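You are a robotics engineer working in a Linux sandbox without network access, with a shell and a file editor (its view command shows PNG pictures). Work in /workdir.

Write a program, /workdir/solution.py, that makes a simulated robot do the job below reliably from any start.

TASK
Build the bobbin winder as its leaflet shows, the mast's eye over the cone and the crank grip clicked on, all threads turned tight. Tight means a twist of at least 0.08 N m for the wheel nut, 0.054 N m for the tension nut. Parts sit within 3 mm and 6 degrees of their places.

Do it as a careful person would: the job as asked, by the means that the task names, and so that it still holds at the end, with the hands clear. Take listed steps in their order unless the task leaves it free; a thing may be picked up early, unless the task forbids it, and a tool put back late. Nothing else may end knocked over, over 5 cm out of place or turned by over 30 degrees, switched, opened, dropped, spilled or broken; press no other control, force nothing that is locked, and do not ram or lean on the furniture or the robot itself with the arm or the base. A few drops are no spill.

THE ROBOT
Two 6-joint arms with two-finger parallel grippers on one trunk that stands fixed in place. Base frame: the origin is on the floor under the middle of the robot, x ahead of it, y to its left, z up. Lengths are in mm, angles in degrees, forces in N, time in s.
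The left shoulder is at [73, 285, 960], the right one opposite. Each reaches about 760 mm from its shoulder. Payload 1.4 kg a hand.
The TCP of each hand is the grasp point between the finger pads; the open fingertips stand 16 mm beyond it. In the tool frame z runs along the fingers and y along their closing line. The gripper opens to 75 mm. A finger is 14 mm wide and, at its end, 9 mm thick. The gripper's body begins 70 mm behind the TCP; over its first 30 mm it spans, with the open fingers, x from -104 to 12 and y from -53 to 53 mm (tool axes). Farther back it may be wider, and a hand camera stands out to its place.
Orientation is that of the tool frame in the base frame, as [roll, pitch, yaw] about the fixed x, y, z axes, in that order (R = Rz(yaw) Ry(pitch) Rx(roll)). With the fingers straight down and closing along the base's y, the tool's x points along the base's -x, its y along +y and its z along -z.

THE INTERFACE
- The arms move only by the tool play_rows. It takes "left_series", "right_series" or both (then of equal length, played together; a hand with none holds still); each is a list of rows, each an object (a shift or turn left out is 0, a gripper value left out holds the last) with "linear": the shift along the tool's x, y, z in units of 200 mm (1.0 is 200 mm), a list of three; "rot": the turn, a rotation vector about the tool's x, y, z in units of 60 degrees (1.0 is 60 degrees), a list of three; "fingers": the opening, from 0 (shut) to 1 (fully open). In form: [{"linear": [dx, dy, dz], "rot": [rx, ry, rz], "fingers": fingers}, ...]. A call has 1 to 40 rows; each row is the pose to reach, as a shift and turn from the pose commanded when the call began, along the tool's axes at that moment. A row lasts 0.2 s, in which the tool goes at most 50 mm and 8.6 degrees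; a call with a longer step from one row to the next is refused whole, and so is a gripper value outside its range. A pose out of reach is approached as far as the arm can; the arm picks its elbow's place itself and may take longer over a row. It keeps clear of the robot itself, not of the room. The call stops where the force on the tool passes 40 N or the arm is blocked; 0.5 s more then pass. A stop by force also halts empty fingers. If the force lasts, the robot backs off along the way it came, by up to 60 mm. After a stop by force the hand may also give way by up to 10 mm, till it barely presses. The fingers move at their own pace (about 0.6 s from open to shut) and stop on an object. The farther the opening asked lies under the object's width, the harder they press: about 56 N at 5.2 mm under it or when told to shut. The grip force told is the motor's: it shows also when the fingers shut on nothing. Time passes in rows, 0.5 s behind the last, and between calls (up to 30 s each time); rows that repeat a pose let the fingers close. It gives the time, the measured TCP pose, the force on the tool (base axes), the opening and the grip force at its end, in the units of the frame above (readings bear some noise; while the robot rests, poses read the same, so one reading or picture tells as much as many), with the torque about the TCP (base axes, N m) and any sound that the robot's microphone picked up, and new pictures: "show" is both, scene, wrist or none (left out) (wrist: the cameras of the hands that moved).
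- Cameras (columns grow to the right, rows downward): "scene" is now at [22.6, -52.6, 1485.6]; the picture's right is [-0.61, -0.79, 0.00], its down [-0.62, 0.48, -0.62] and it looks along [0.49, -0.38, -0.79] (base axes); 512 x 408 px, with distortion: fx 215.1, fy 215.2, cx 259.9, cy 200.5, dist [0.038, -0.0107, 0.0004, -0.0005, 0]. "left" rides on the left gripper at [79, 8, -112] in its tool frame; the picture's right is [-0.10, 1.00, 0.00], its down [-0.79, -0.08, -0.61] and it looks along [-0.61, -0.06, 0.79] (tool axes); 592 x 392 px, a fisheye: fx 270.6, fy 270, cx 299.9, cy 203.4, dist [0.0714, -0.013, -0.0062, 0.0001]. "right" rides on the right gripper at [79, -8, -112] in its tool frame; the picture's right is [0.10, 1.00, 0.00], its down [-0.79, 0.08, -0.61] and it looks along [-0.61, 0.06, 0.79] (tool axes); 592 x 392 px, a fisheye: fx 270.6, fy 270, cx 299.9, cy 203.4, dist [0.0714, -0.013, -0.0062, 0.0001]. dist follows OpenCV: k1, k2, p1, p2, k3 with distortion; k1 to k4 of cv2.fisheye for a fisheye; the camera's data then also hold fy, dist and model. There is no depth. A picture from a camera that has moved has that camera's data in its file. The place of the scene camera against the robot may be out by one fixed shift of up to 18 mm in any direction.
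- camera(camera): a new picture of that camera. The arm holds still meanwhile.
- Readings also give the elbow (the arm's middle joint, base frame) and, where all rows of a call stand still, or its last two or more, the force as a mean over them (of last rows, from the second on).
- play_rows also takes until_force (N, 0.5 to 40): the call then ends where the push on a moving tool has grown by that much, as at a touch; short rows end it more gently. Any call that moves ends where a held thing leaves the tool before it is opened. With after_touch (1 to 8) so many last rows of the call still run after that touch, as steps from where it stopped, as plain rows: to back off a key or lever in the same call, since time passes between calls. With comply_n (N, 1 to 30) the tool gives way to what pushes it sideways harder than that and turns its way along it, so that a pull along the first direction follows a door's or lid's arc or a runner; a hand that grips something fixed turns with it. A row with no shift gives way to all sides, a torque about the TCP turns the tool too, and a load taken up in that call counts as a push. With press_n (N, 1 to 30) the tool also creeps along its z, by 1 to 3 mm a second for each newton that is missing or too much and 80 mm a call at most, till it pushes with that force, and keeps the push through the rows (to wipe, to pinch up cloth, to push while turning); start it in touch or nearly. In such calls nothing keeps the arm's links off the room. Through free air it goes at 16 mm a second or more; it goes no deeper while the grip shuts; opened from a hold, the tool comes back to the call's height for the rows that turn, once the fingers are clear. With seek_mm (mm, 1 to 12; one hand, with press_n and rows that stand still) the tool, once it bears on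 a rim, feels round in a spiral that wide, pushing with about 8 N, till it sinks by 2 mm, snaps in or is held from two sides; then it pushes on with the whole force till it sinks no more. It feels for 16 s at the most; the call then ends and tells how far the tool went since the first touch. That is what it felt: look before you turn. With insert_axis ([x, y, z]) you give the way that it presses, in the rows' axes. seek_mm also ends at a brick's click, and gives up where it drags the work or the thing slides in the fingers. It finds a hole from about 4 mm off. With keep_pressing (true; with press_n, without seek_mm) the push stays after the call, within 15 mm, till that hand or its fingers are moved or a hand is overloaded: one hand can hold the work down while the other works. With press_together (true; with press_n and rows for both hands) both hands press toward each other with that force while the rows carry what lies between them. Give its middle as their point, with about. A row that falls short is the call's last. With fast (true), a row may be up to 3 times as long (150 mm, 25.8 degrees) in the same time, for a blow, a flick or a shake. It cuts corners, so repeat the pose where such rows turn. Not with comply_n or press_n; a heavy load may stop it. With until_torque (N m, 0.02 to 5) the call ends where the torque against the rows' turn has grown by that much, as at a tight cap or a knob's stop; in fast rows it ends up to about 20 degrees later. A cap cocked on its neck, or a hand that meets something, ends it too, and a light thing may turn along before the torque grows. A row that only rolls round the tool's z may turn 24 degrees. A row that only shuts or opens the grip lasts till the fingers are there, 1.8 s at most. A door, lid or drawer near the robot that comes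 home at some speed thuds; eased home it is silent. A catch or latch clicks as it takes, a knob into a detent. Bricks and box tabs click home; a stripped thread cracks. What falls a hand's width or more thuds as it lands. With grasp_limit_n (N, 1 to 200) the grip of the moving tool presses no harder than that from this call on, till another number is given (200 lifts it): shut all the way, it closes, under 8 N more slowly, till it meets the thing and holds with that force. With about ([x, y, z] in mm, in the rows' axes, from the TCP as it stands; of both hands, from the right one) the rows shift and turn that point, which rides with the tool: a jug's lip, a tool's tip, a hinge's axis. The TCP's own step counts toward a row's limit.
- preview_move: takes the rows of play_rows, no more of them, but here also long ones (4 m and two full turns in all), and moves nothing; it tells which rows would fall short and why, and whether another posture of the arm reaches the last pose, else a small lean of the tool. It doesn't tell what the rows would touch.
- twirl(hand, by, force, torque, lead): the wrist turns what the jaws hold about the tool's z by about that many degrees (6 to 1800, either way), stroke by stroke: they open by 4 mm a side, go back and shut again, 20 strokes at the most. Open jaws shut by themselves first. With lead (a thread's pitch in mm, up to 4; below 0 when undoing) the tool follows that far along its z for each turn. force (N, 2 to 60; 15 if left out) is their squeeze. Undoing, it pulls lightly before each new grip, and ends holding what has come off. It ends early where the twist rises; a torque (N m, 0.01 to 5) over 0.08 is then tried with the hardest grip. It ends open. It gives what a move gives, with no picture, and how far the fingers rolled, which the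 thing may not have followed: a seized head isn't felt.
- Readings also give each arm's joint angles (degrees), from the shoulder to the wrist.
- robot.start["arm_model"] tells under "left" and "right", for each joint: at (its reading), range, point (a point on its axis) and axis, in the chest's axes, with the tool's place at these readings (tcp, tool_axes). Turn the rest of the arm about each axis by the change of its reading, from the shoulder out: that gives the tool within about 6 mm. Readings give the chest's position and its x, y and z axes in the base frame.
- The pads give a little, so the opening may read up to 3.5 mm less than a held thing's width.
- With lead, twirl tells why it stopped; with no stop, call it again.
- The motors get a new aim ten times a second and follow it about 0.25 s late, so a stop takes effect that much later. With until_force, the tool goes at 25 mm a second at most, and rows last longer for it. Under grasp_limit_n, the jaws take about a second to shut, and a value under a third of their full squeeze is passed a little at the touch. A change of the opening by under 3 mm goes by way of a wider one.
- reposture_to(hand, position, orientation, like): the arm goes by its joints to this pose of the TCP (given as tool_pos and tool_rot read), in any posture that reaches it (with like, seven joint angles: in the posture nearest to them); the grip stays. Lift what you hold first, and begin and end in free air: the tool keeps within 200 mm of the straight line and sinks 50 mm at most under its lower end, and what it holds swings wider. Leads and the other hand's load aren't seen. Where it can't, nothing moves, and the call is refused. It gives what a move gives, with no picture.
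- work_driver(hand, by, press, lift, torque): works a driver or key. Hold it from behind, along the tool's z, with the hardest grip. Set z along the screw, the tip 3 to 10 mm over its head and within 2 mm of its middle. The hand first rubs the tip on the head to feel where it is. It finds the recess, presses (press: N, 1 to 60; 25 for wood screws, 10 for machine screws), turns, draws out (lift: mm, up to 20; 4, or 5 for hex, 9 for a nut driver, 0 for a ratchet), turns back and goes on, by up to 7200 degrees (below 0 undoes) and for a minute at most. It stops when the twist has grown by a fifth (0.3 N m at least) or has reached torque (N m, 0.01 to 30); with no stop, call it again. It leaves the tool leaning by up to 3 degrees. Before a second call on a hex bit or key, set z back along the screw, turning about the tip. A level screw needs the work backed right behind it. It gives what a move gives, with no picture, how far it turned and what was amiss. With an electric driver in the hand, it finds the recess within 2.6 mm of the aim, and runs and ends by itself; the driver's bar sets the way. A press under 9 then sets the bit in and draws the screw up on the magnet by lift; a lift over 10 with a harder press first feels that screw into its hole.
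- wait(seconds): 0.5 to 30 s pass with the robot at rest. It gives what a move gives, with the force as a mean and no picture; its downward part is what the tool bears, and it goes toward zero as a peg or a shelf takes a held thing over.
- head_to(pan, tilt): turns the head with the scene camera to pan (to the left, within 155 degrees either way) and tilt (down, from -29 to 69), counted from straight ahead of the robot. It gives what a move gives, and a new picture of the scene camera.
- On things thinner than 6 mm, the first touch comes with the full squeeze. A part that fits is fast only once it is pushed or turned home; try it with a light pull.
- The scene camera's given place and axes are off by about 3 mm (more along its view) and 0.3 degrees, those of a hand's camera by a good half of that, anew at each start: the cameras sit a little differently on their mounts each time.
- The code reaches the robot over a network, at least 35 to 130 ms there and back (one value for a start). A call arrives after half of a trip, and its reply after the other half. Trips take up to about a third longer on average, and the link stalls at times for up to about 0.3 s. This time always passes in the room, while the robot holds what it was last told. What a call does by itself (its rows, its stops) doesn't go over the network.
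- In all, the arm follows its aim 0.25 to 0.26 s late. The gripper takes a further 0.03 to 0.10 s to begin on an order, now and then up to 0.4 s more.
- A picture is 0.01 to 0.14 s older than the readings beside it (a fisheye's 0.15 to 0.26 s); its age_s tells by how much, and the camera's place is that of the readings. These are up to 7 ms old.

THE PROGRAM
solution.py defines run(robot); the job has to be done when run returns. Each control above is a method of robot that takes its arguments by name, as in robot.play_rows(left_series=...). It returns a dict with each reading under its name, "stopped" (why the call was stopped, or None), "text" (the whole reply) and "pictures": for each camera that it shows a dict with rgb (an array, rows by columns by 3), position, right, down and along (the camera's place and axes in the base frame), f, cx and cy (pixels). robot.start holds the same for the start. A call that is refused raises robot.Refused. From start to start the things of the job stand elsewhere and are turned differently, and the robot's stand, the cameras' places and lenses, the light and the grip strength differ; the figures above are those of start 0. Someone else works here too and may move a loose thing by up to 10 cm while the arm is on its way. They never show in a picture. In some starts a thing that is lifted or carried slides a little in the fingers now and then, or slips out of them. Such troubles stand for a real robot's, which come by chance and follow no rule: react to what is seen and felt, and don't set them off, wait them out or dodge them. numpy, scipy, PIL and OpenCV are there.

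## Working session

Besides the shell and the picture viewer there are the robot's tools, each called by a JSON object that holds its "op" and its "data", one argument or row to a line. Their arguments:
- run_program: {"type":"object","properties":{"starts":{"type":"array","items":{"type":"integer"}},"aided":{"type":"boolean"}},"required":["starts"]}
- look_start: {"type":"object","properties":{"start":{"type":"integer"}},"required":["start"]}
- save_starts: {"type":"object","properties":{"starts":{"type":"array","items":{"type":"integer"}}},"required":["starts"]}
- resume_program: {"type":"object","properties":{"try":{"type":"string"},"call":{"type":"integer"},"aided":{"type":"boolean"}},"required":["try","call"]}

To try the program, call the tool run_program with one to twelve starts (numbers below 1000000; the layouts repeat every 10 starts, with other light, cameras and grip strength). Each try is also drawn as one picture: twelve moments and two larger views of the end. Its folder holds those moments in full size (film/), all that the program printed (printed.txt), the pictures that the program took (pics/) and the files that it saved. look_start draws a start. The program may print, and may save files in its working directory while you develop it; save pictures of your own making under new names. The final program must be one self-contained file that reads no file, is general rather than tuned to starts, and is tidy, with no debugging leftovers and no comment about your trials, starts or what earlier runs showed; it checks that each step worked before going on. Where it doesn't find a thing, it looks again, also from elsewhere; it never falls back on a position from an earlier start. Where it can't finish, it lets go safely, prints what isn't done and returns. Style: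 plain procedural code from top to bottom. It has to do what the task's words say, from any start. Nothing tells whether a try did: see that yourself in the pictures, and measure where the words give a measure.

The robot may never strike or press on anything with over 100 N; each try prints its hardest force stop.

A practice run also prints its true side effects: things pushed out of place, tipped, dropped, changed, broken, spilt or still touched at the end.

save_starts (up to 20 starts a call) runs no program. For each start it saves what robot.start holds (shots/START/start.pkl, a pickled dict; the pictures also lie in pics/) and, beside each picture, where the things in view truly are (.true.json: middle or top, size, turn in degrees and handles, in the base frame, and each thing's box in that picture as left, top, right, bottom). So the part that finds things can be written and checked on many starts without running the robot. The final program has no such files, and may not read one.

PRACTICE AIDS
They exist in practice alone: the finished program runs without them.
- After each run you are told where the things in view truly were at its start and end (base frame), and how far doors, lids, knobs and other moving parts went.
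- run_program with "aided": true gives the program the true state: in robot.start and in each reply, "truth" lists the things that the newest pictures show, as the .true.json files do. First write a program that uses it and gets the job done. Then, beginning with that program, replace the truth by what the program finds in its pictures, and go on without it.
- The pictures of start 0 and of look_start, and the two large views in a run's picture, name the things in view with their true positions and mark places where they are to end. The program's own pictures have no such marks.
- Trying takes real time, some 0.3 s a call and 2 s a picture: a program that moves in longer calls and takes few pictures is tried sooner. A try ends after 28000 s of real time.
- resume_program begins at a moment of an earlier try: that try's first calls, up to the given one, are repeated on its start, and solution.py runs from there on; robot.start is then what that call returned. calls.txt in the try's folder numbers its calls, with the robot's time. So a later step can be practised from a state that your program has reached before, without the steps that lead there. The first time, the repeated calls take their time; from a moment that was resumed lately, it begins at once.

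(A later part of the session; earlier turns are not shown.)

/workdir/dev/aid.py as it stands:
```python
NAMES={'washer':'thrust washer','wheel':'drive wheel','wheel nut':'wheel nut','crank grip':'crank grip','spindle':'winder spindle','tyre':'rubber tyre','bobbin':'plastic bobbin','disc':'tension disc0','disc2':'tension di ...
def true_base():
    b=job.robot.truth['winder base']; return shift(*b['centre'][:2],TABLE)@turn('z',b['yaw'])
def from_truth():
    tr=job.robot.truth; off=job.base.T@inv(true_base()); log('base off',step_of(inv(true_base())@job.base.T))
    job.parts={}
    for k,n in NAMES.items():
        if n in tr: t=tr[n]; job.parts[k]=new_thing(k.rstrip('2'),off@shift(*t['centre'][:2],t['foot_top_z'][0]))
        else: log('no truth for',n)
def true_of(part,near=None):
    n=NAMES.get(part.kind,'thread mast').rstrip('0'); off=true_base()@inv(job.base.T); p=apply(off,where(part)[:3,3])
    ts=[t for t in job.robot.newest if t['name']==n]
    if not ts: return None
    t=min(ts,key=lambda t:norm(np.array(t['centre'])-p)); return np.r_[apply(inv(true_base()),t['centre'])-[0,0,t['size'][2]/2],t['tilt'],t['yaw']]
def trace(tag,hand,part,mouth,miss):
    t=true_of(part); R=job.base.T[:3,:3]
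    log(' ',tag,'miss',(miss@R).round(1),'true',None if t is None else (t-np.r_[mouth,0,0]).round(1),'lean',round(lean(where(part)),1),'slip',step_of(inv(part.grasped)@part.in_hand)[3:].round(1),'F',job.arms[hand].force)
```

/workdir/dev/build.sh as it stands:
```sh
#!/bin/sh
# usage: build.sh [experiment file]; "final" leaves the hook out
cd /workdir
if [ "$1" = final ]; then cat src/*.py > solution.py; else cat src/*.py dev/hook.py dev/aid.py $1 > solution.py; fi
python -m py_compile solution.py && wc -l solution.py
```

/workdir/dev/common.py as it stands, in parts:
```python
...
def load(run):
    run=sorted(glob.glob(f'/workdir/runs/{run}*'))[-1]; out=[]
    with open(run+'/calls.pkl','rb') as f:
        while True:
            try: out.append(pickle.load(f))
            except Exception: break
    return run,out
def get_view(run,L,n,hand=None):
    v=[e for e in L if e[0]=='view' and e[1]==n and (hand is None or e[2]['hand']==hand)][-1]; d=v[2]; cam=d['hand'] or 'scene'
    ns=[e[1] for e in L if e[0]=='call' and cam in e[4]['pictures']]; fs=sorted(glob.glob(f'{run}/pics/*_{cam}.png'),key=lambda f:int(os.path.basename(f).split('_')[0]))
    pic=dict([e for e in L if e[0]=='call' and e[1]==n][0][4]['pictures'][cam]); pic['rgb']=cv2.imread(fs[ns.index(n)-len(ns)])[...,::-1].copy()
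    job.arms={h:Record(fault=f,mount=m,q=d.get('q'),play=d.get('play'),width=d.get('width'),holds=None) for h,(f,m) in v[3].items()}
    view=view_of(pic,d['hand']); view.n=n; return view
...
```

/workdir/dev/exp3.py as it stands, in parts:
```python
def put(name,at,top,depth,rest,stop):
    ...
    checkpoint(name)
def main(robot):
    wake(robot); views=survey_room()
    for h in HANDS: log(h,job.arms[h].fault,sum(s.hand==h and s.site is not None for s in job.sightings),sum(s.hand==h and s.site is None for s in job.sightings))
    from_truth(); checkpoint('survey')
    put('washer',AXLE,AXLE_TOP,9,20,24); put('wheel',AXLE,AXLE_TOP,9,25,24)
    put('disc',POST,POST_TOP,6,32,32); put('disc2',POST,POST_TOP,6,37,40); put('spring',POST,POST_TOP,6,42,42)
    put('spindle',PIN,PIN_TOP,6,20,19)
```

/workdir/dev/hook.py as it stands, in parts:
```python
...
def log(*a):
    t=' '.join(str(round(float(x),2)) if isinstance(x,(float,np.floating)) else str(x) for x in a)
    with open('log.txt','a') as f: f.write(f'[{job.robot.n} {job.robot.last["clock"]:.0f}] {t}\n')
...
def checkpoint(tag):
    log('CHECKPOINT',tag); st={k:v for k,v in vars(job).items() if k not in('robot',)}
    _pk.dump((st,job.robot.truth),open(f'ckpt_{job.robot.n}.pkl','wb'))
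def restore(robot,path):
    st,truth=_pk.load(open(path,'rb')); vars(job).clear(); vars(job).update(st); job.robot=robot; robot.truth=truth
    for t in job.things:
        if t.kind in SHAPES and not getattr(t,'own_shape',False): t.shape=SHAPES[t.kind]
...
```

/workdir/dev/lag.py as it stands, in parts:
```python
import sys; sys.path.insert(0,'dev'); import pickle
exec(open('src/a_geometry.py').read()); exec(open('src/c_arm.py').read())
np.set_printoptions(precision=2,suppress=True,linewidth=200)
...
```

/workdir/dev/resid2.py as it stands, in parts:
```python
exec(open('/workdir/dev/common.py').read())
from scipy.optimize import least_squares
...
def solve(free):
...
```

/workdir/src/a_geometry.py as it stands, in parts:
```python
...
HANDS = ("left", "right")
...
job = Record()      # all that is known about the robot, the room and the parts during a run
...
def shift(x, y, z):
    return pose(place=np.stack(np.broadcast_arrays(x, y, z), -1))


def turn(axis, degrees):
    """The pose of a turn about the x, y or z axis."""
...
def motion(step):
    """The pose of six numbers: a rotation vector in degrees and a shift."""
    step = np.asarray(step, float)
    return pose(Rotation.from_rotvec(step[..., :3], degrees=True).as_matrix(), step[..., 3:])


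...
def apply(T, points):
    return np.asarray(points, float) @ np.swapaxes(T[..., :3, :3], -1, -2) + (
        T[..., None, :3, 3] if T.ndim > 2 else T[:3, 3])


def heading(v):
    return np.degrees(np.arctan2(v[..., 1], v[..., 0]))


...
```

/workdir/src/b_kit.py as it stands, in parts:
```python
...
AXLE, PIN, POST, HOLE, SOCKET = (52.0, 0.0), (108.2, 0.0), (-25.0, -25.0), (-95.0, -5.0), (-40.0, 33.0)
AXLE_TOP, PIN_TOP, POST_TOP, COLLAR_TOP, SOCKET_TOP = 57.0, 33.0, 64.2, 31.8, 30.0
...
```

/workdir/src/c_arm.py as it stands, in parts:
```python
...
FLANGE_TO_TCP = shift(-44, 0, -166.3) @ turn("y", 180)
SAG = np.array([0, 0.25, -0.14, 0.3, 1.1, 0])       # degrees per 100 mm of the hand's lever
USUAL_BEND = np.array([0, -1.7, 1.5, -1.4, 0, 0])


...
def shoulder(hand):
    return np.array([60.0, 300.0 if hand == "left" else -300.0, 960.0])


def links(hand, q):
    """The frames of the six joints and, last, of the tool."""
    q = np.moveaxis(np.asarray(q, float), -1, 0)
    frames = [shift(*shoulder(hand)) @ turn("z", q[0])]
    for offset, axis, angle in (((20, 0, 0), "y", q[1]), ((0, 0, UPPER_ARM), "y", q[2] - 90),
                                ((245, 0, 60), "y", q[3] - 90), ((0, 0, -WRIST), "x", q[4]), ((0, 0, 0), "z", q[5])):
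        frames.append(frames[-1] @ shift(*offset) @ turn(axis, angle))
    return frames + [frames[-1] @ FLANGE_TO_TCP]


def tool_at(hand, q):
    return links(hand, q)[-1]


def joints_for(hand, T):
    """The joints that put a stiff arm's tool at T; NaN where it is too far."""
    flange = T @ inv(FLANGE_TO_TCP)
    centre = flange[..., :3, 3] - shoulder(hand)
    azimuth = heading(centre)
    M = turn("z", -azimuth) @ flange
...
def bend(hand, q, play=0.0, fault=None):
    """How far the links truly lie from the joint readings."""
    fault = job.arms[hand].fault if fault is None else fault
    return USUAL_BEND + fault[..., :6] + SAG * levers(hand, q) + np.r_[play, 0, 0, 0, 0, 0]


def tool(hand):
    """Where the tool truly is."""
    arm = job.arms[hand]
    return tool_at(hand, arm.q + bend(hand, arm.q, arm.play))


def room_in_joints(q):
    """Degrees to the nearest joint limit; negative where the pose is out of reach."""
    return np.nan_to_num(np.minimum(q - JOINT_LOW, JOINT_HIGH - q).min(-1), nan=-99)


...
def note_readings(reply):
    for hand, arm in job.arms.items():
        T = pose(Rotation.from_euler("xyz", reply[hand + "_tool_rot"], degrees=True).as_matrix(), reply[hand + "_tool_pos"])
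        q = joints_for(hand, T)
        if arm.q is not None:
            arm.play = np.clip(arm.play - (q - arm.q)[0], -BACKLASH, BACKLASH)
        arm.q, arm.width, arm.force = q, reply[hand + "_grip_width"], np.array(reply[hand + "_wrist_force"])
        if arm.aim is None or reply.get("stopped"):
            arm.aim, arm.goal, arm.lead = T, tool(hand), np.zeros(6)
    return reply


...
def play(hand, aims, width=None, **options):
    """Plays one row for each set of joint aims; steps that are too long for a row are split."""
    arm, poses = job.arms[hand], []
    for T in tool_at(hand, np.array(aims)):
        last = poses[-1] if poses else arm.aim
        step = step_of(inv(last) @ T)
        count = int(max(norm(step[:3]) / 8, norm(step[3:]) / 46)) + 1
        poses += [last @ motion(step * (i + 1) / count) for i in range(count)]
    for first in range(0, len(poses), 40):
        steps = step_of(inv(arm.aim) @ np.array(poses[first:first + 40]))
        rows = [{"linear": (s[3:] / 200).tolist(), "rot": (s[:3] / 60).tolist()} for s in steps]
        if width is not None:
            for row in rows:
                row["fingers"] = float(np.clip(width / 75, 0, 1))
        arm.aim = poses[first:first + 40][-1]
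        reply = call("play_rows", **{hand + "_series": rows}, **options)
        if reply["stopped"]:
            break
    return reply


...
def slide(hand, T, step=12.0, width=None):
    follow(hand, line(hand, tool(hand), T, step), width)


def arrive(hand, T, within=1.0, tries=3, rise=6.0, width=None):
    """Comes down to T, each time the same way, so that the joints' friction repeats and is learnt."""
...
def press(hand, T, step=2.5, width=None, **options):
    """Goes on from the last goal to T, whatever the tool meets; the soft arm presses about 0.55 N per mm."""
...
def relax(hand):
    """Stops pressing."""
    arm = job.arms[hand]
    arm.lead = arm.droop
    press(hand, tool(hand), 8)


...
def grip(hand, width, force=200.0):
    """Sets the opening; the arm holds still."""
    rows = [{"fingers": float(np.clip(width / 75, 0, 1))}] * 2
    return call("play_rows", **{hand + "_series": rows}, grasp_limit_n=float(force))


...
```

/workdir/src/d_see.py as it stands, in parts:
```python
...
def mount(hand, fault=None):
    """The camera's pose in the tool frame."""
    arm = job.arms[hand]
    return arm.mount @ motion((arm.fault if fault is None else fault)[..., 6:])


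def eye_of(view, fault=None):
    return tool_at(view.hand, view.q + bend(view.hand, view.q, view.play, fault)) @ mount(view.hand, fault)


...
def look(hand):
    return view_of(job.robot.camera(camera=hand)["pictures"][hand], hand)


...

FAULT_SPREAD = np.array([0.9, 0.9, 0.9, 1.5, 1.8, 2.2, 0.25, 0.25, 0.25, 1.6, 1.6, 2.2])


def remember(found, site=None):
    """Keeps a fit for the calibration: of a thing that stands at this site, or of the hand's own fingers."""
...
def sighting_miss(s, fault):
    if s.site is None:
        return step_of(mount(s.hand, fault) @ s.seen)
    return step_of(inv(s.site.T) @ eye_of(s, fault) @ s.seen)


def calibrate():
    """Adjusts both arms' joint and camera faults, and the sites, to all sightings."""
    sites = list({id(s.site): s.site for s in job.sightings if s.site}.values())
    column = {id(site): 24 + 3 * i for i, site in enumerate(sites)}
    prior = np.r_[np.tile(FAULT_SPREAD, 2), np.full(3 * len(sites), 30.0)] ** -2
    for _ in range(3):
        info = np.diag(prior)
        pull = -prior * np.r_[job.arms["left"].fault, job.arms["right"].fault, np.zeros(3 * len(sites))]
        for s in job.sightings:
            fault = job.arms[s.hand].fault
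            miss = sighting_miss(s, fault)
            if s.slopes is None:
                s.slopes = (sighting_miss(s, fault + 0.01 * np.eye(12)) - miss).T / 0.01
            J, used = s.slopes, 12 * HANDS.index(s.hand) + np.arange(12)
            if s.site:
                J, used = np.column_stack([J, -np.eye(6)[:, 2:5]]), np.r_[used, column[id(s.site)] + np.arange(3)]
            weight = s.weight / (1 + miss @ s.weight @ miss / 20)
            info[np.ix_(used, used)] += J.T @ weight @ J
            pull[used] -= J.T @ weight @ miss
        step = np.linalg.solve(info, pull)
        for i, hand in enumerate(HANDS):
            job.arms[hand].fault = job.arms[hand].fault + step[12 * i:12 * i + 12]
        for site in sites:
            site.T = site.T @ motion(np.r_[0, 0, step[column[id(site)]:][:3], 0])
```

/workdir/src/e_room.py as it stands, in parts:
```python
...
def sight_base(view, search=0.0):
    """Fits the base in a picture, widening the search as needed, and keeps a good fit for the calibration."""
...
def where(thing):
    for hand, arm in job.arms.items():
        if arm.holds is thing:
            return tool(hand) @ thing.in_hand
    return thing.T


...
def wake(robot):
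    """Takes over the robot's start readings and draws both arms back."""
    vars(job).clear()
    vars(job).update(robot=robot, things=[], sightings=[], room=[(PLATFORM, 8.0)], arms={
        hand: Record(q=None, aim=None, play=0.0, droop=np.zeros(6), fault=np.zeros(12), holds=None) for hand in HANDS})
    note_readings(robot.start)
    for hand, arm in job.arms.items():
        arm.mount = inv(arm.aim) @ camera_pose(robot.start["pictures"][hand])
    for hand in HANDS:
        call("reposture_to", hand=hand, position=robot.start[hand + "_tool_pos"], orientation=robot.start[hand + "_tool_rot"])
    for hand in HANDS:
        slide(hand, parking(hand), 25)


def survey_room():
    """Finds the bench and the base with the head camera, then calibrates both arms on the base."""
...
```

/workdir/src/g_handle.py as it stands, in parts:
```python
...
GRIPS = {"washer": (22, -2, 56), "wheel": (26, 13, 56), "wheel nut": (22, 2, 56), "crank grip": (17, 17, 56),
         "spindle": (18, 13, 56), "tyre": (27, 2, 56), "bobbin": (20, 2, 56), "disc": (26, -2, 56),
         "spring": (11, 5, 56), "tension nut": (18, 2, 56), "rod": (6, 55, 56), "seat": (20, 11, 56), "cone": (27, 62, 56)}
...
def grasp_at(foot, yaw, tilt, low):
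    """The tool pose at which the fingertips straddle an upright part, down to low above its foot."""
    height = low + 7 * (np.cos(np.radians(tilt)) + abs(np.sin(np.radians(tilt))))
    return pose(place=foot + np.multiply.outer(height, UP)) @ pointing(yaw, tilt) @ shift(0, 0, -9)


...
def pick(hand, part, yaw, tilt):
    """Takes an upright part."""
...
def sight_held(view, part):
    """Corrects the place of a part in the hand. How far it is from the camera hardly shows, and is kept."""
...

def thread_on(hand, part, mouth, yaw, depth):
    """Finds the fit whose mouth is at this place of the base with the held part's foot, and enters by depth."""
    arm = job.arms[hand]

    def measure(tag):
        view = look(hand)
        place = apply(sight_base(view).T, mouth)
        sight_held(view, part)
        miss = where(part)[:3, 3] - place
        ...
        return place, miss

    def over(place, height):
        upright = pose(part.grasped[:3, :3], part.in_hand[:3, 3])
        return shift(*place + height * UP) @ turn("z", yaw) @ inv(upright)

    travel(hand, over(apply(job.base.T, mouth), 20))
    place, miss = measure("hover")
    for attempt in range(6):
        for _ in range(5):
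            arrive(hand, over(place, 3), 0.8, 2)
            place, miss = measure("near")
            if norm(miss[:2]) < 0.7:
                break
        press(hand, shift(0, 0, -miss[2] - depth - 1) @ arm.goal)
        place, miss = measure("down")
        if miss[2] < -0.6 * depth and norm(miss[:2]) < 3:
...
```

View /workdir/out/maps.png

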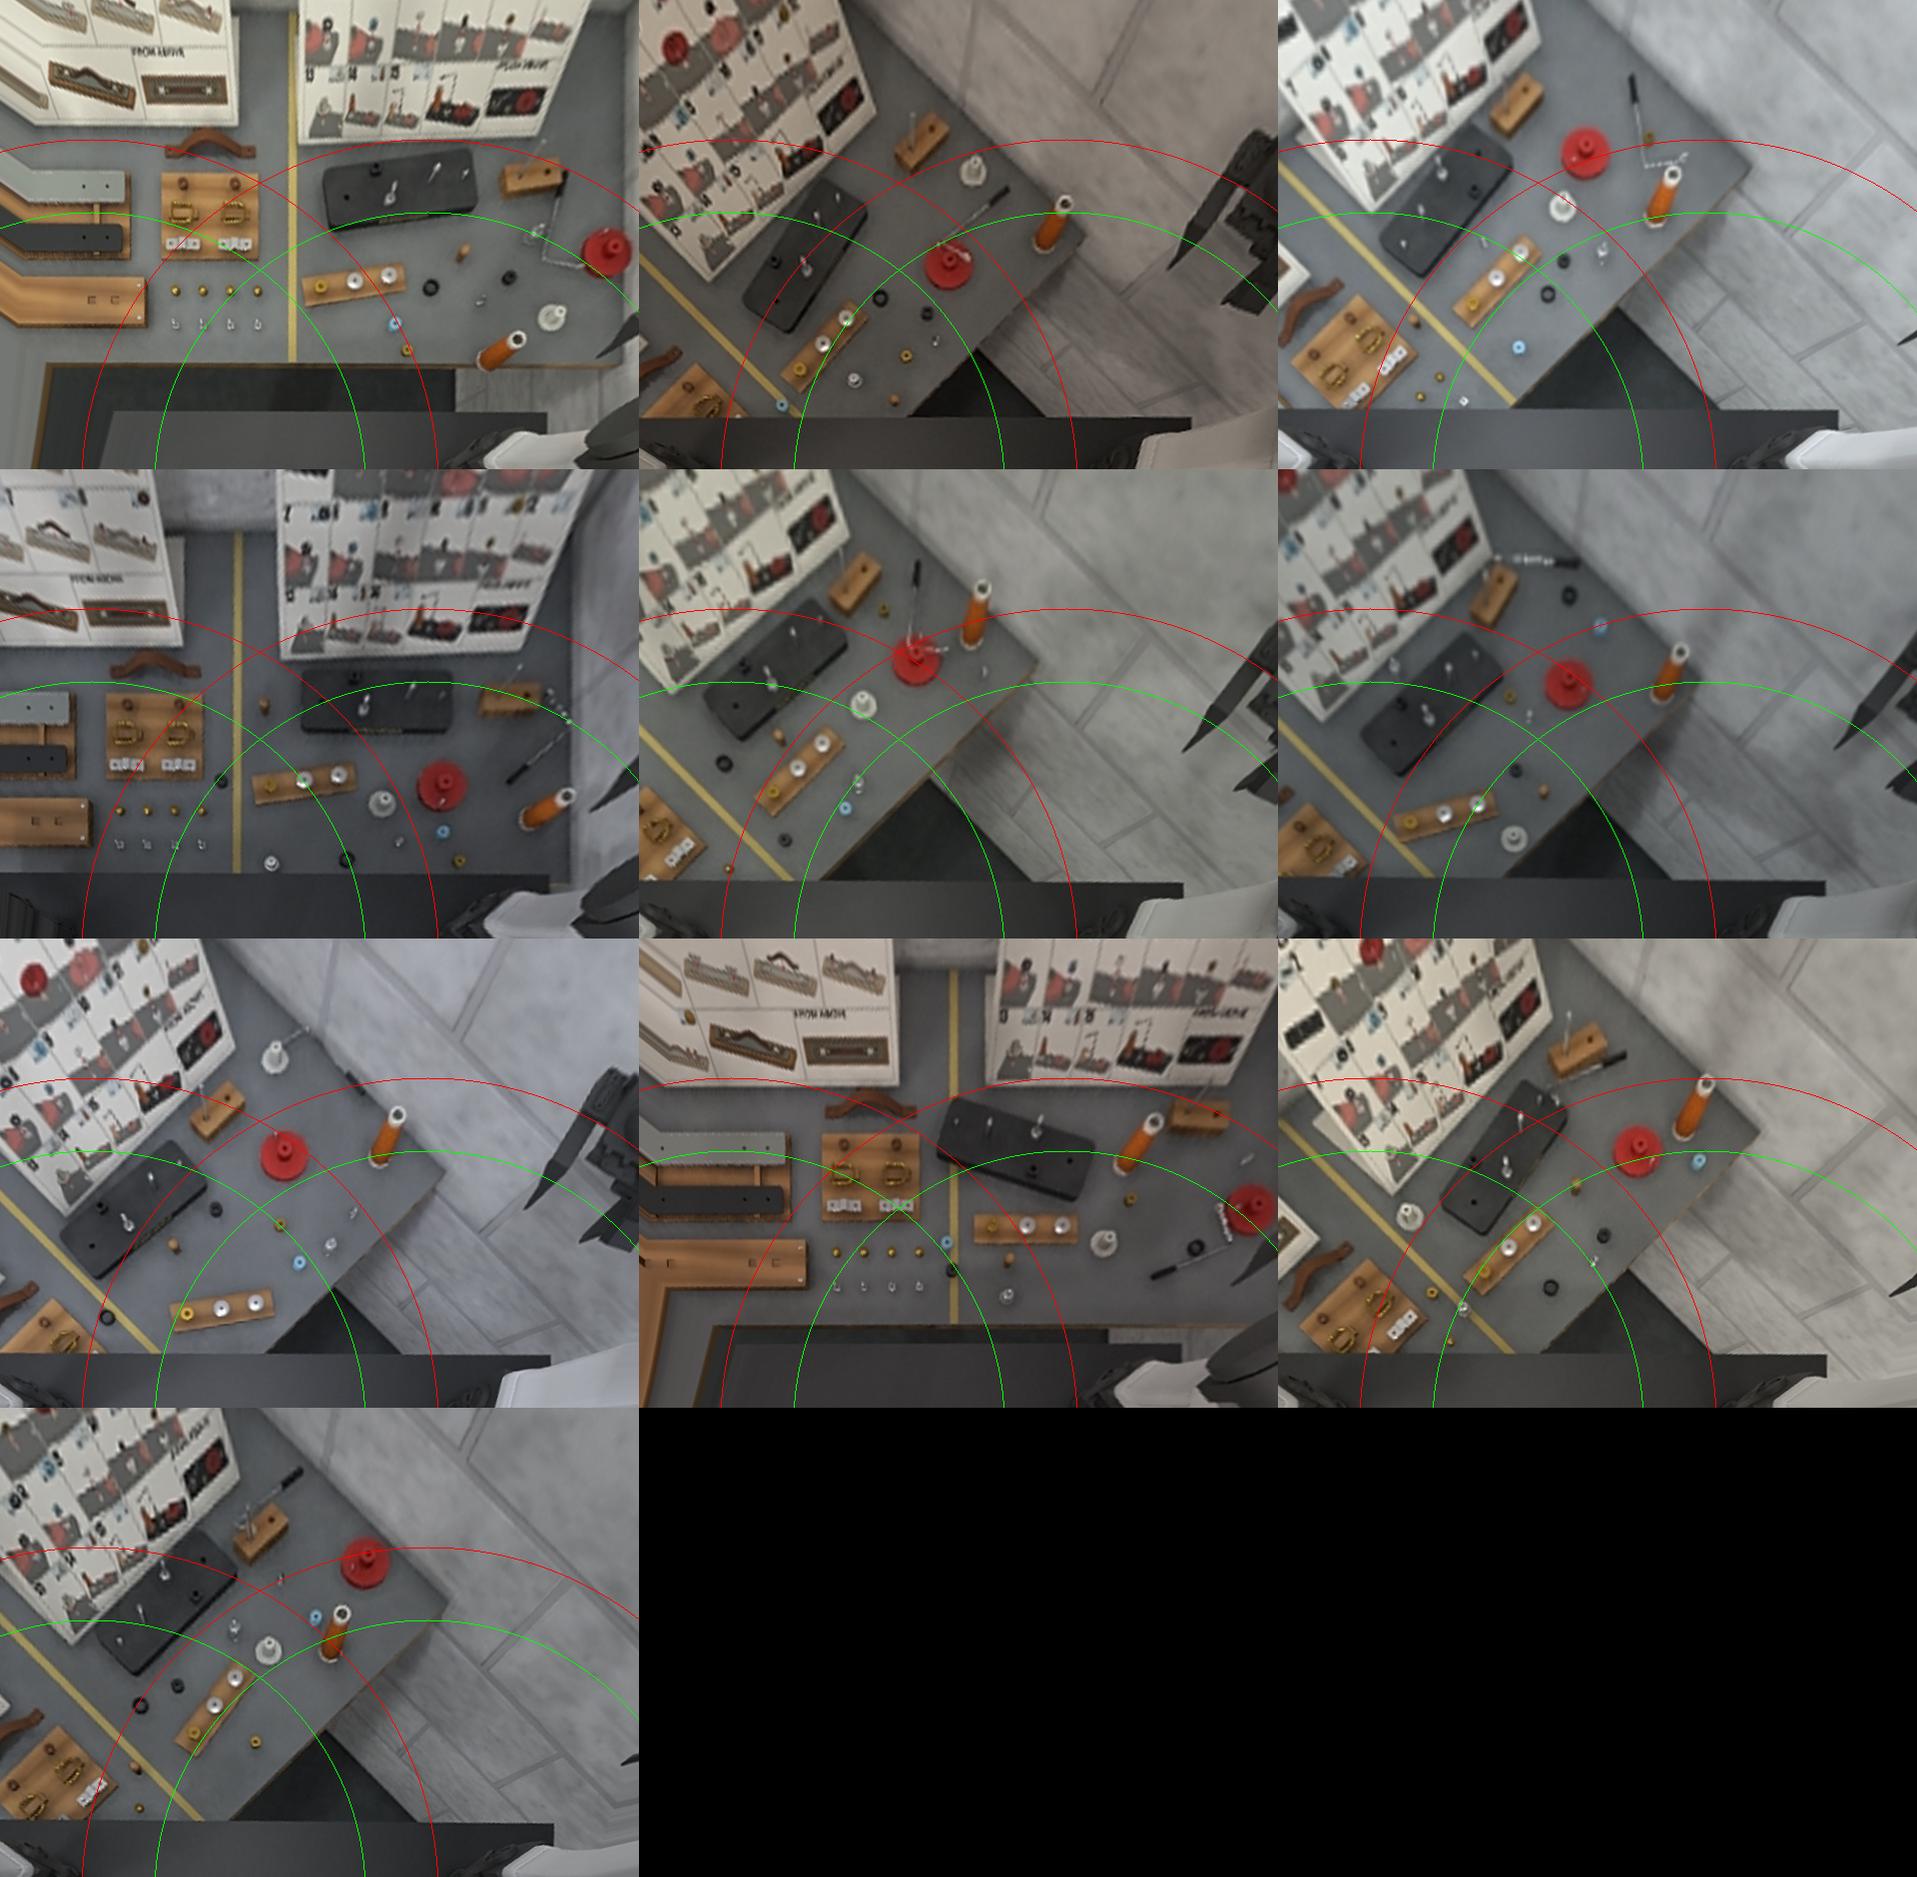

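```bash
cd /workdir && python - <<'E'
s=open('src/c_arm.py').read()
s=s.replace('''USUAL_BEND = np.array([0, -1.7, 1.5, -1.4, 0, 0])
''','''
# An arm's faults: offsets of its six joints, the turn and shift of its camera, the lean of its foot.
USUAL_FAULT = np.array([0, -1.7, 1.5, -1.4, 0, 0, 0, 0, 0, 0, 0, 0, 0, 0])
FAULT_SPREAD = np.array([0.9, 1.2, 0.9, 1.5, 1.8, 2.2, 0.25, 0.25, 0.25, 1.6, 1.6, 2.2, 0.8, 1.0])
AS_READ = np.zeros(14)
''')
s=s.replace('''def links(hand, q):
    """The frames of the six joints and, last, of the tool."""
    q = np.moveaxis(np.asarray(q, float), -1, 0)
    frames = [shift(*shoulder(hand)) @ turn("z", q[0])]
''','''def root(hand, fault):
    fault = job.arms[hand].fault if fault is None else fault
    return shift(*shoulder(hand)) @ turn("x", fault[..., 12]) @ turn("y", fault[..., 13])


def links(hand, q, fault=None):
    """The frames of the six joints and, last, of the tool."""
    q = np.moveaxis(np.asarray(q, float), -1, 0)
    frames = [root(hand, fault) @ turn("z", q[0])]
''')
s=s.replace('''def tool_at(hand, q):
    return links(hand, q)[-1]


def joints_for(hand, T):
    """The joints that put a stiff arm's tool at T; NaN where it is too far."""
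    flange = T @ inv(FLANGE_TO_TCP)
    centre = flange[..., :3, 3] - shoulder(hand)
''','''def tool_at(hand, q, fault=None):
    return links(hand, q, fault)[-1]


def joints_for(hand, T, fault=None):
    """The angles of the links that put the tool at T; NaN where it is too far."""
    flange = inv(root(hand, fault)) @ T @ inv(FLANGE_TO_TCP)
    centre = flange[..., :3, 3]
''')
s=s.replace("return USUAL_BEND + fault[..., :6]","return fault[..., :6]")
s=s.replace("        q = joints_for(hand, T)\n        if arm.q is not None","        q = joints_for(hand, T, AS_READ)\n        if arm.q is not None")
s=s.replace("for T in tool_at(hand, np.array(aims)):","for T in tool_at(hand, np.array(aims), AS_READ):")
open('src/c_arm.py','w').write(s)
s=open('src/d_see.py').read()
s=s.replace("FAULT_SPREAD = np.array([0.9, 0.9, 0.9, 1.5, 1.8, 2.2, 0.25, 0.25, 0.25, 1.6, 1.6, 2.2])\n\n\n","")
s=s.replace("else fault)[..., 6:])","else fault)[..., 6:12])").replace("view.play, fault)) @ mount","view.play, fault), fault) @ mount")
a=s.index("def calibrate()")
s=s[:a]+'''def calibrate():
    """Adjusts both arms' faults, and the sites, to all sightings."""
    sites, size = list({id(s.site): s.site for s in job.sightings if s.site}.values()), len(USUAL_FAULT)
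    column = {id(site): 2 * size + 3 * i for i, site in enumerate(sites)}
    prior = np.r_[np.tile(FAULT_SPREAD, 2), np.full(3 * len(sites), 30.0)] ** -2
    for _ in range(3):
        info = np.diag(prior)
        pull = prior * np.concatenate([USUAL_FAULT - job.arms[hand].fault for hand in HANDS] + [np.zeros(3 * len(sites))])
        for s in job.sightings:
            fault = job.arms[s.hand].fault
            miss = sighting_miss(s, fault)
            if s.slopes is None:
                s.slopes = (sighting_miss(s, fault + 0.01 * np.eye(size)) - miss).T / 0.01
            J, used = s.slopes, size * HANDS.index(s.hand) + np.arange(size)
            if s.site:
                J, used = np.column_stack([J, -np.eye(6)[:, 2:5]]), np.r_[used, column[id(s.site)] + np.arange(3)]
            weight = s.weight / (1 + miss @ s.weight @ miss / 20)
            info[np.ix_(used, used)] += J.T @ weight @ J
            pull[used] -= J.T @ weight @ miss
        step = np.linalg.solve(info, pull)
        for i, hand in enumerate(HANDS):
            job.arms[hand].fault = job.arms[hand].fault + step[size * i:size * (i + 1)]
        for site in sites:
            site.T = site.T @ motion(np.r_[0, 0, step[column[id(site)]:][:3], 0])
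'''
open('src/d_see.py','w').write(s)
s=open('src/e_room.py').read().replace("fault=np.zeros(12)","fault=USUAL_FAULT"); open('src/e_room.py','w').write(s)
s=open('dev/common.py').read().replace("Record(fault=f,mount","Record(fault=f if len(f)==14 else np.r_[f+np.r_[0,-1.7,1.5,-1.4,np.zeros(8)],0,0],mount"); open('dev/common.py','w').write(s)
E
cat > dev/reach.py <<'E'
exec(open('/workdir/dev/common.py').read())
exec(open('/workdir/dev/aid.py').read().split('\n')[0])
job.arms={h:Record(fault=AS_READ,holds=None) for h in HANDS}; TR={}
for k in range(10):
    tr={}
    for l in pickle.load(open(f'runs/006_start2{k}/log.pkl','rb')):
        for t in l['r'].get('truth',[]):
            key=t['name']
            if key=='tension disc':
                ds=[k_ for k_ in tr if k_.startswith(key)]; near=[k_ for k_ in ds if norm(np.subtract(tr[k_]['centre'],t['centre']))<5]; key=near[0] if near else key+str(len(ds))
            tr[key]=t
    TR[k]=tr; b=tr['winder base']; B=shift(*b['centre'][:2],740)@turn('z',b['yaw'])
    def mt(p,low):
        o=[]
        for h in HANDS:
            tl=np.arange(0,91,5.)[:,None]; yaw=heading(p-shoulder(h))+np.arange(-100,101,10.)[None]; tl,yaw=np.broadcast_arrays(tl,yaw)
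            ok=room_in_joints(joints_for(h,shift(0,0,np.array([0,25])[:,None,None])@grasp_at(p,yaw,tl,low))).min(0)>1
            a=ok[:,10]; o.append(('%d'%tl[ok].min() if ok.any() else '-'))
        return '/'.join(o)
    print(k,'yaw',b['yaw'],' '.join(f'{n}:{mt(apply(B,(*p,z)),0)}' for n,p,z in (('axle',AXLE,52),('pin',PIN,40),('post',POST,55),('hole',HOLE,90),('sock',SOCKET,60))),'|',
      ' '.join(f"{n[:5]}:{mt(np.r_[tr[m]['centre'][:2],tr[m]['foot_top_z'][0]],GRIPS[n.rstrip('2')][1])}" for n,m in NAMES.items() if m in tr), 'mast',mt(np.r_[tr['thread mast']['centre'][:2],742],0))
pickle.dump(TR,open('out/truths.pkl','wb'))
E
python dev/reach.py
```

```text
0 yaw -82.0 axle:-/0 pin:-/15 post:60/0 hole:50/15 sock:65/20 | washe:0/0 wheel:-/0 wheel:-/0 crank:-/0 spind:-/0 tyre:50/0 bobbi:30/0 disc:25/0 disc2:40/0 sprin:-/0 tensi:30/0 rod:-/20 seat:-/0 cone:65/0 mast -/0
1 yaw -33.0 axle:0/35 pin:15/40 post:0/30 hole:0/35 sock:0/40 | washe:0/0 wheel:20/0 wheel:0/0 crank:0/0 spind:0/0 tyre:0/0 bobbi:0/0 disc:0/0 disc2:0/0 sprin:0/0 tensi:0/0 rod:45/40 seat:55/25 cone:55/0 mast 40/0
2 yaw 141.0 axle:0/45 pin:0/45 post:15/55 hole:30/55 sock:15/40 | washe:0/0 wheel:50/35 wheel:0/0 crank:0/25 spind:20/0 tyre:0/0 bobbi:0/0 disc:0/0 disc2:0/0 sprin:0/25 tensi:-/30 rod:50/65 seat:25/20 cone:50/0 mast -/40
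3 yaw -90.0 axle:55/0 pin:70/0 post:35/0 hole:30/0 sock:45/0 | washe:0/0 wheel:50/0 wheel:0/0 crank:0/0 spind:0/0 tyre:0/0 bobbi:40/0 disc:0/0 disc2:0/0 sprin:25/0 tensi:45/0 rod:-/0 seat:25/0 cone:-/0 mast -/0
4 yaw -48.0 axle:20/55 pin:30/55 post:0/50 hole:0/60 sock:0/70 | washe:0/25 wheel:35/25 wheel:0/0 crank:0/35 spind:0/0 tyre:0/50 bobbi:0/0 disc:0/20 disc2:0/20 sprin:45/0 tensi:45/50 rod:45/65 seat:0/20 cone:60/30 mast 55/40
5 yaw -45.0 axle:0/40 pin:15/40 post:0/35 hole:0/45 sock:0/50 | washe:0/20 wheel:25/0 wheel:0/0 crank:0/0 spind:0/65 tyre:60/45 bobbi:55/30 disc:0/0 disc2:0/0 sprin:0/0 tensi:0/20 rod:40/55 seat:0/0 cone:55/0 mast 60/65
6 yaw -50.0 axle:0/35 pin:0/35 post:0/35 hole:0/45 sock:0/50 | washe:0/0 wheel:25/15 wheel:0/15 crank:0/15 spind:0/0 tyre:0/30 bobbi:0/0 disc:0/0 disc2:0/0 sprin:30/0 tensi:0/0 rod:25/45 seat:60/55 cone:55/0 mast 70/40
7 yaw 72.0 axle:45/0 pin:40/15 post:60/0 hole:70/0 sock:50/0 | washe:25/0 wheel:-/0 wheel:0/0 crank:20/0 spind:15/0 tyre:-/0 bobbi:0/0 disc:35/0 disc2:50/0 sprin:-/15 tensi:-/0 rod:-/20 seat:65/0 cone:-/0 mast -/0
8 yaw -35.0 axle:25/30 pin:40/35 post:0/20 hole:0/25 sock:0/30 | washe:0/0 wheel:50/0 wheel:15/0 crank:20/0 spind:0/0 tyre:0/0 bobbi:75/0 disc:0/0 disc2:0/0 sprin:0/0 tensi:0/0 rod:65/50 seat:0/35 cone:-/15 mast 60/35
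9 yaw 135.0 axle:0/50 pin:0/55 post:20/60 hole:35/55 sock:20/45 | washe:0/0 wheel:80/30 wheel:0/25 crank:0/20 spind:0/25 tyre:0/30 bobbi:35/0 disc:0/0 disc2:0/0 sprin:40/35 tensi:0/0 rod:45/50 seat:0/0 cone:30/0 mast 75/65
```

```bash
cd /workdir && python - <<'E'
s=open('src/g_handle.py').read()
s=s.replace('''def thread_on(hand, part, mouth, yaw, depth):''','''def thread_on(hand, part, mouth, yaw, depth, attempts=6):''').replace("for attempt in range(6):","for attempt in range(attempts):")
open('src/g_handle.py','w').write(s)
s=open('dev/exp3.py').read(); a=s.index('def main'); open('dev/put.py','w').write(s[:a])
open('dev/exp4.py','w').write(s[:a]+'''
def main(robot):
    wake(robot); views=survey_room()
    for h in HANDS: log(h,job.arms[h].fault,sum(s.hand==h and s.site is not None for s in job.sightings),sum(s.hand==h and s.site is None for s in job.sightings))
    from_truth(); checkpoint('survey')
    put('washer',AXLE,AXLE_TOP,9,20,24); put('wheel',AXLE,AXLE_TOP,9,25,24)
    part=job.parts['wheel nut']; hand='right'; arm=job.arms[hand]
    pick(hand,part,heading(part.T[:3,3]-shoulder(hand))+40,0); log('width',arm.width); checkpoint('nut picked')
    yaw=heading(job.base.T[:3,3]-shoulder(hand))+70
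    thread_on(hand,part,(*AXLE,AXLE_TOP),yaw,4,1); checkpoint('nut on')
    C=shift(*where(part)[:3,3])
    def tr(tag):
        v=look(hand); b=sight_base(v); sight_held(v,part); trace(tag,hand,part,(*AXLE,AXLE_TOP),where(part)[:3,3]-apply(b.T,(*AXLE,AXLE_TOP))); log('     M',job.robot.last[hand+'_moment'],[l for l in job.robot.last['text'].split(chr(10)) if 'sound' in l or 'heard' in l])
    for i in range(6):
        for k in range(3): press(hand,C@turn('z',-8)@inv(C)@arm.goal,30)
        tr('turn')
    checkpoint('turned'); press(hand,shift(0,0,10)@arm.goal); tr('pull')
''')
E
dev/build.sh dev/exp4.py; cat > dev/lg.sh <<'E'
#!/bin/sh
# lg.sh start [from-line-pattern]
f=$(ls -d /workdir/runs/*_start$1 | tail -1)/log.txt
if [ -n "$2" ]; then sed -n "/$2/,\$p" $f; else cat $f; fi | sed 's/np.float64//g; s/  */ /g; s/\[ /[/g' | cut -c1-${W:-170}
E
chmod +x dev/lg.sh
```

```text
1212 solution.py
```

{"op": "run_program", "data": {
  "starts": [23],
  "aided": true
}}

```text
start 23: the program ran to its end; ended at 232 s after 149 calls; force stops 0; side effects: bw nut is still touched; picture: runs/012_start23/film.png
truly, at the start (base frame, mm): winder base middle [487.0, -197.0, 772.0], turned -90.0 degrees; thrust washer middle [340.0, -14.0, 755.0], turned -81.0 degrees; drive wheel middle [343.0, -314.0, 753.0], turned -98.0 degrees; winder spindle middle [208.0, -16.0, 758.0], turned 98.0 degrees; rubber tyre middle [215.0, -149.0, 744.0], turned 131.0 degrees; plastic bobbin middle [262.0, -315.0, 746.0], turned 50.0 degrees; tension disc middle [349.0, -73.0, 755.0], turned -81.0 degrees; tension disc middle [358.0, -133.0, 755.0], turned -81.0 degrees; tension spring middle [247.0, -240.0, 748.0], turned 157.0 degrees; cone rod middle [490.0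, -403.0, 788.0], turned -89.0 degrees; cone seat middle [313.0, -211.0, 754.0], turned 174.0 degrees; winding cone middle [288.0, -473.0, 788.0], turned 137.0 degrees; thread mast middle [428.0, -465.0, 748.0], turned -136.0 degrees; wheel nut middle [352.0, 73.0, 745.0], turned -74.0 degrees; crank grip middle [474.0, -4.0, 757.0], turned 34.0 degrees; tension nut middle [213.0, -345.0, 745.0], turned 145.0 degrees
truly, at the end (base frame, mm): winder base middle [487.0, -197.0, 772.0], turned -90.0 degrees; thrust washer middle [487.0, -249.0, 763.0], turned -120.0 degrees; drive wheel middle [487.0, -249.0, 778.0], turned -91.0 degrees; winder spindle middle [208.0, -16.0, 758.0], turned 98.0 degrees; rubber tyre middle [215.0, -149.0, 744.0], turned 131.0 degrees; plastic bobbin middle [262.0, -315.0, 746.0], turned 50.0 degrees; tension disc middle [349.0, -74.0, 755.0], turned -81.0 degrees; tension disc middle [358.0, -133.0, 755.0], turned -81.0 degrees; tension spring middle [247.0, -240.0, 748.0], turned 157.0 degrees; cone rod middle [490.0, -403.0, 788.0], turned -89.0 degrees; cone seat middle [313.0, -211.0, 754.0], turned 174.0 degrees; winding cone middle [288.0, -473.0, 788.0], turned 137.0 degrees; thread mast middle [428.0, -465.0, 748.0], turned -136.0 degrees; wheel nut middle [487.0, -249.0, 802.0], turned 141.0 degrees; crank grip middle [474.0, -4.0, 757.0], turned 34.0 degrees; tension nut middle [213.0, -345.0, 745.0], turned 145.0 degrees
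washer True; wheel True;
```

```bash
cd /workdir && dev/lg.sh 23
```

```text
[31 82] left [0.45 -0.72 1.24 0.67 -0.12 -0.43 -0.03 0.1 0.24 -0.59 -0.02 -0.37 0.2 -1.05] 6 6
[31 82] right [0.91 -1.38 1.26 -0.84 -0.74 1.86 -0.07 0.03 -0.14 -0.34 0.77 -0.14 -0.16 -0.52] 6 6
[31 82] base off [0. 0. 0.5 -2.77 -0.81 0. ]
[31 82] CHECKPOINT survey
[31 82] washer namespace(cost=(4.796653216723929), hand='right', tilt=(10.0), take=(46.00170407484073), put=(7.183881825956355))
[44 100] width 20.4 57.8
[46 105] hover miss [-1.5 1.4 21.6] true [-2. 0. 23.5 0. -120. ] lean 1.1 slip [-0.2 -0.2 -0.2] F [-2.2 -0.4 -0.2]
[49 109] near miss [0.4 -0.6 2.9] true [1. -2. 4.5 1. -120. ] lean 0.8 slip [-0.2 0.1 -0.2] F [-0.6 -0.1 0.8]
[52 113] near miss [1. -0.1 2.2] true [1. -1. 3.5 0. -120. ] lean 0.9 slip [-0.3 0.1 -0.2] F [-0.1 0.1 0.5]
[54 115] near miss [0.7 -0.2 3. ] true [1. -1. 4.5 1. -120. ] lean 0.5 slip [-0.3 0. -0.2] F [-0.6 -0.4 0.7]
[57 119] near miss [0.8 -0.2 1.5] true [1. -2. 2.5 1. -120. ] lean 0.8 slip [-0.2 -0.1 -0.2] F [1.1 -0.2 -0.2]
[60 122] near miss [0.4 0.5 4.1] true [1. -1. 5.5 0. -120. ] lean 0.6 slip [-0.2 0.2 -0.2] F [0. -0.4 0. ]
[62 125] down miss [0.3 0.9 -8.5] true [1. -1. -8.5 0. -120. ] lean 0.8 slip [-0.1 0.3 -0.1] F [-1.7 -1.4 0.8]
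[62 125] inserted True
[64 127] low miss [-0.4 1.5 5.2] true [0. 0. 6.5 1. -120. ] lean 1.0 slip [-0.1 0.3 -0.1] F [0. -0.4 0.4]
[68 131] after 0.57 [51.93 0.02 19.99] [52. 0. 20.5 0. -120. ]
[68 131] CHECKPOINT washer
[68 131] wheel namespace(cost=(0.0), hand='right', tilt=(0.0), take=(-2.520938877538637), put=(7.200786963622836))
[76 143] width 24.9 57.6
[78 146] hover miss [1.8 1.8 19.9] true [2. 1. 20. 0. -88.] lean 0.7 slip [0.2 0.2 0.5] F [-1.5 0.2 0. ]
[81 150] near miss [0. -1.7 -1.3] true [0. -2. -1. 0. -88.] lean 0.2 slip [0.2 0.1 0.4] F [-0.1 1.1 -1.1]
[83 152] near miss [0.2 0.5 2.7] true [0. 0. 3. 0. -88.] lean 0.5 slip [0.3 0.1 0.3] F [1. -0.1 -1.1]
[85 154] down miss [0.8 1.5 -5.6] true [1. 1. -5. 1. -88.] lean 1.0 slip [0.3 0.2 0.4] F [0.2 0. 0.2]
[85 154] inserted True
[87 157] low miss [0.7 1.6 26.4] true [1. 1. 27. 1. -88.] lean 1.1 slip [0.3 0.2 0.4] F [0.4 0.2 10.2]
[91 161] after 0.74 [51.85 0.37 24.9 ] [52. 0. 25. 0. -91.]
[91 161] CHECKPOINT wheel
[105 182] width 19.5
[105 182] CHECKPOINT nut picked
[107 187] hover miss [-2.6 2. 18.8] true [-2. 2. 20.5 1. -80. ] lean 0.6 slip [0.7 0.1 0.4] F [0.4 0.9 -0.6]
[109 189] near miss [-0.5 0.6 3.9] true [0. 0. 5.5 1. -81. ] lean 0.4 slip [0.7 -0.2 0.4] F [1.1 0.5 0.4]
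[112 193] near miss [0.7 0.3 1.4] true [2. 0. 3.5 1. -80. ] lean 0.5 slip [0.8 0.1 0.5] F [0. -0.3 0.5]
[115 197] near miss [0.8 0.4 2.7] true [1. 0. 4.5 1. -80. ] lean 0.2 slip [0.5 -0.1 0.3] F [0. 0.4 0.8]
[118 201] near miss [-0.5 0.6 3.1] true [0. 0. 5.5 1. -80. ] lean 0.7 slip [0.7 -0.1 0.4] F [-0.3 -0.2 0.2]
[121 204] near miss [0.6 0.5 3.3] true [0. 0. 4.5 1. -80. ] lean 0.8 slip [0.8 -0.2 0.5] F [0. -0.2 1.3]
[123 207] down miss [-0.4 -0.4 -1.6] true [0. 0. 0.5 1. -78. ] lean 0.6 slip [0.6 0.3 0.4] F [1. 0.7 2.7]
[123 207] CHECKPOINT nut on
[127 210] turn miss [0.5 -0. -0.4] true [0. 0. 0.5 1. -100. ] lean 0.6 slip [0.6 -0. 0.4] F [0.7 1.2 0.3]
[127 210] M [-0.02, 0.32, -0.02] []
[131 214] turn miss [0.5 -0.1 -0.7] true [0. 0. 0.5 0. -122. ] lean 0.5 slip [0.8 0.1 0.5] F [1.6 0.4 -0.1]
[131 214] M [0.11, 0.04, 0.03] []
[135 218] turn miss [0.1 -0.1 -0.6] true [0. 0. 0.5 0. -147. ] lean 0.5 slip [0.9 0.2 0.6] F [-1.4 -1.3 0.7]
[135 218] M [0.06, 0.03, 0.04] []
[139 222] turn miss [0.1 -0. -0.6] true [0. 0. 0.5 0. -171. ] lean 0.7 slip [1. 0.2 0.6] F [-2.5 0.3 0.7]
[139 222] M [0.06, -0.09, 0.02] []
[143 226] turn miss [0.2 -0.5 -0.6] true [0. 0. -0.5 0. 165. ] lean 0.5 slip [0.8 -0.2 0.5] F [-2. -0.3 1.3]
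[143 226] M [-0.01, -0.03, 0.03] []
[147 230] turn miss [-0. -0.1 -0.6] true [0. 0. -0.5 0. 142. ] lean 0.4 slip [0.9 0.2 0.6] F [0.5 0. 3.7]
[147 230] M [-0.13, -0.17, 0.02] []
[147 230] CHECKPOINT turned
[149 232] pull miss [-0.2 -0.2 -0.6] true [0. 0. -0.5 0. 141. ] lean 0.1 slip [0.7 0.2 0.5] F [0. 0.1 -2.4]
[149 232] M [-0.07, -0.13, 0.04] []
[149 232] END cpu 39.87
```

```bash
cd /workdir && python - <<'E'
s=open('dev/hook.py').read()
s=s.replace("job.robot=robot; robot.truth=truth","job.robot=robot; robot.truth=truth; robot.n=int(path.split('_')[-1][:-4]); robot.newest=[]")
s+='''def sounds(): return [l for l in job.robot.last['text'].split(chr(10)) if not l.startswith(('left','right','chest','head','clock'))]
def resume(robot,run,n): restore(robot,_glob.glob(f'/workdir/runs/{run}_*/ckpt_{n}.pkl')[0])
import glob as _glob
'''
open('dev/hook.py','w').write(s)
open('dev/exp5.py','w').write('''
def main(robot):
    resume(robot,'012',147)
    part=job.parts['wheel nut']; hand='right'; arm=job.arms[hand]
    relax(hand); grip(hand,30); arm.holds=None; part.T=job.base.T@shift(*AXLE,56.3)
    yaw0=heading(job.base.T[:3,3]-shoulder(hand))
    def tr(tag):
        v=look(hand); log(tag,true_of(part),'M',job.robot.last[hand+'_moment'],'F',arm.force,job.robot.last[hand+'_finger_force'],'lag',(joints_for(hand,arm.aim,AS_READ)-arm.q-arm.lead).round(1),sounds())
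    for force in (12,12,12,12,12,12,12,12,12,12,20,30,45,56):
        slide(hand,grasp_at(part.T[:3,3],yaw0+80,0,2.5),40); arrive(hand,grasp_at(part.T[:3,3],yaw0+80,0,2.5),1.,2,4)
        grip(hand,0,force); C=shift(*part.T[:3,3])
        for k in range(4):
            G=arm.goal; true=joints_for(hand,C@turn('z',-np.arange(1,9)*5.)@inv(C)@G); aims=true-bend(hand,true-bend(hand,true))+arm.lead; arm.goal=tool_at(hand,true[-1]); play(hand,[*aims,aims[-1],aims[-1]])
            if k%2: tr(force)
            elif sounds(): log(sounds())
        relax(hand); grip(hand,30); t=true_of(part); part.T=job.base.T@shift(*AXLE,t[2])
''')
E
dev/build.sh dev/exp5.py
```

```text
1204 solution.py
```

{"op": "resume_program", "data": {
  "try": "012_start23",
  "call": 147,
  "aided": true
}}

```text
start 23: the program ran to its end; ended at 561 s after 163 calls; force stops 0; side effects: bw nut is still touched; picture: runs/013_start23/film.png
truly, at the start (base frame, mm): winder base middle [487.0, -197.0, 772.0], turned -90.0 degrees; thrust washer middle [340.0, -14.0, 755.0], turned -81.0 degrees; drive wheel middle [343.0, -314.0, 753.0], turned -98.0 degrees; winder spindle middle [208.0, -16.0, 758.0], turned 98.0 degrees; rubber tyre middle [215.0, -149.0, 744.0], turned 131.0 degrees; plastic bobbin middle [262.0, -315.0, 746.0], turned 50.0 degrees; tension disc middle [349.0, -73.0, 755.0], turned -81.0 degrees; tension disc middle [358.0, -133.0, 755.0], turned -81.0 degrees; tension spring middle [247.0, -240.0, 748.0], turned 157.0 degrees; cone rod middle [490.0, -403.0, 788.0], turned -89.0 degrees; cone seat middle [313.0, -211.0, 754.0], turned 174.0 degrees; winding cone middle [288.0, -473.0, 788.0], turned 137.0 degrees; thread mast middle [428.0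, -465.0, 748.0], turned -136.0 degrees; wheel nut middle [352.0, 73.0, 745.0], turned -74.0 degrees; crank grip middle [474.0, -4.0, 757.0], turned 34.0 degrees; tension nut middle [213.0, -345.0, 745.0], turned 145.0 degrees
truly, at the end (base frame, mm): winder base middle [487.0, -197.0, 772.0], turned -90.0 degrees; thrust washer middle [486.0, -249.0, 763.0], turned -119.0 degrees; drive wheel middle [487.0, -249.0, 778.0], turned -89.0 degrees; winder spindle middle [208.0, -16.0, 758.0], turned 98.0 degrees; rubber tyre middle [215.0, -149.0, 744.0], turned 131.0 degrees; plastic bobbin middle [262.0, -315.0, 746.0], turned 50.0 degrees; tension disc middle [349.0, -73.0, 755.0], turned -81.0 degrees; tension disc middle [358.0, -133.0, 755.0], turned -81.0 degrees; tension spring middle [247.0, -240.0, 748.0], turned 157.0 degrees; cone rod middle [490.0, -403.0, 788.0], turned -89.0 degrees; cone seat middle [313.0, -211.0, 754.0], turned 174.0 degrees; winding cone middle [288.0, -473.0, 788.0], turned 137.0 degrees; thread mast middle [428.0, -465.0, 748.0], turned -136.0 degrees; wheel nut middle [487.0, -249.0, 797.0], turned 75.0 degrees; crank grip middle [474.0, -4.0, 757.0], turned 34.0 degrees; tension nut middle [213.0, -345.0, 745.0], turned 145.0 degrees
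```

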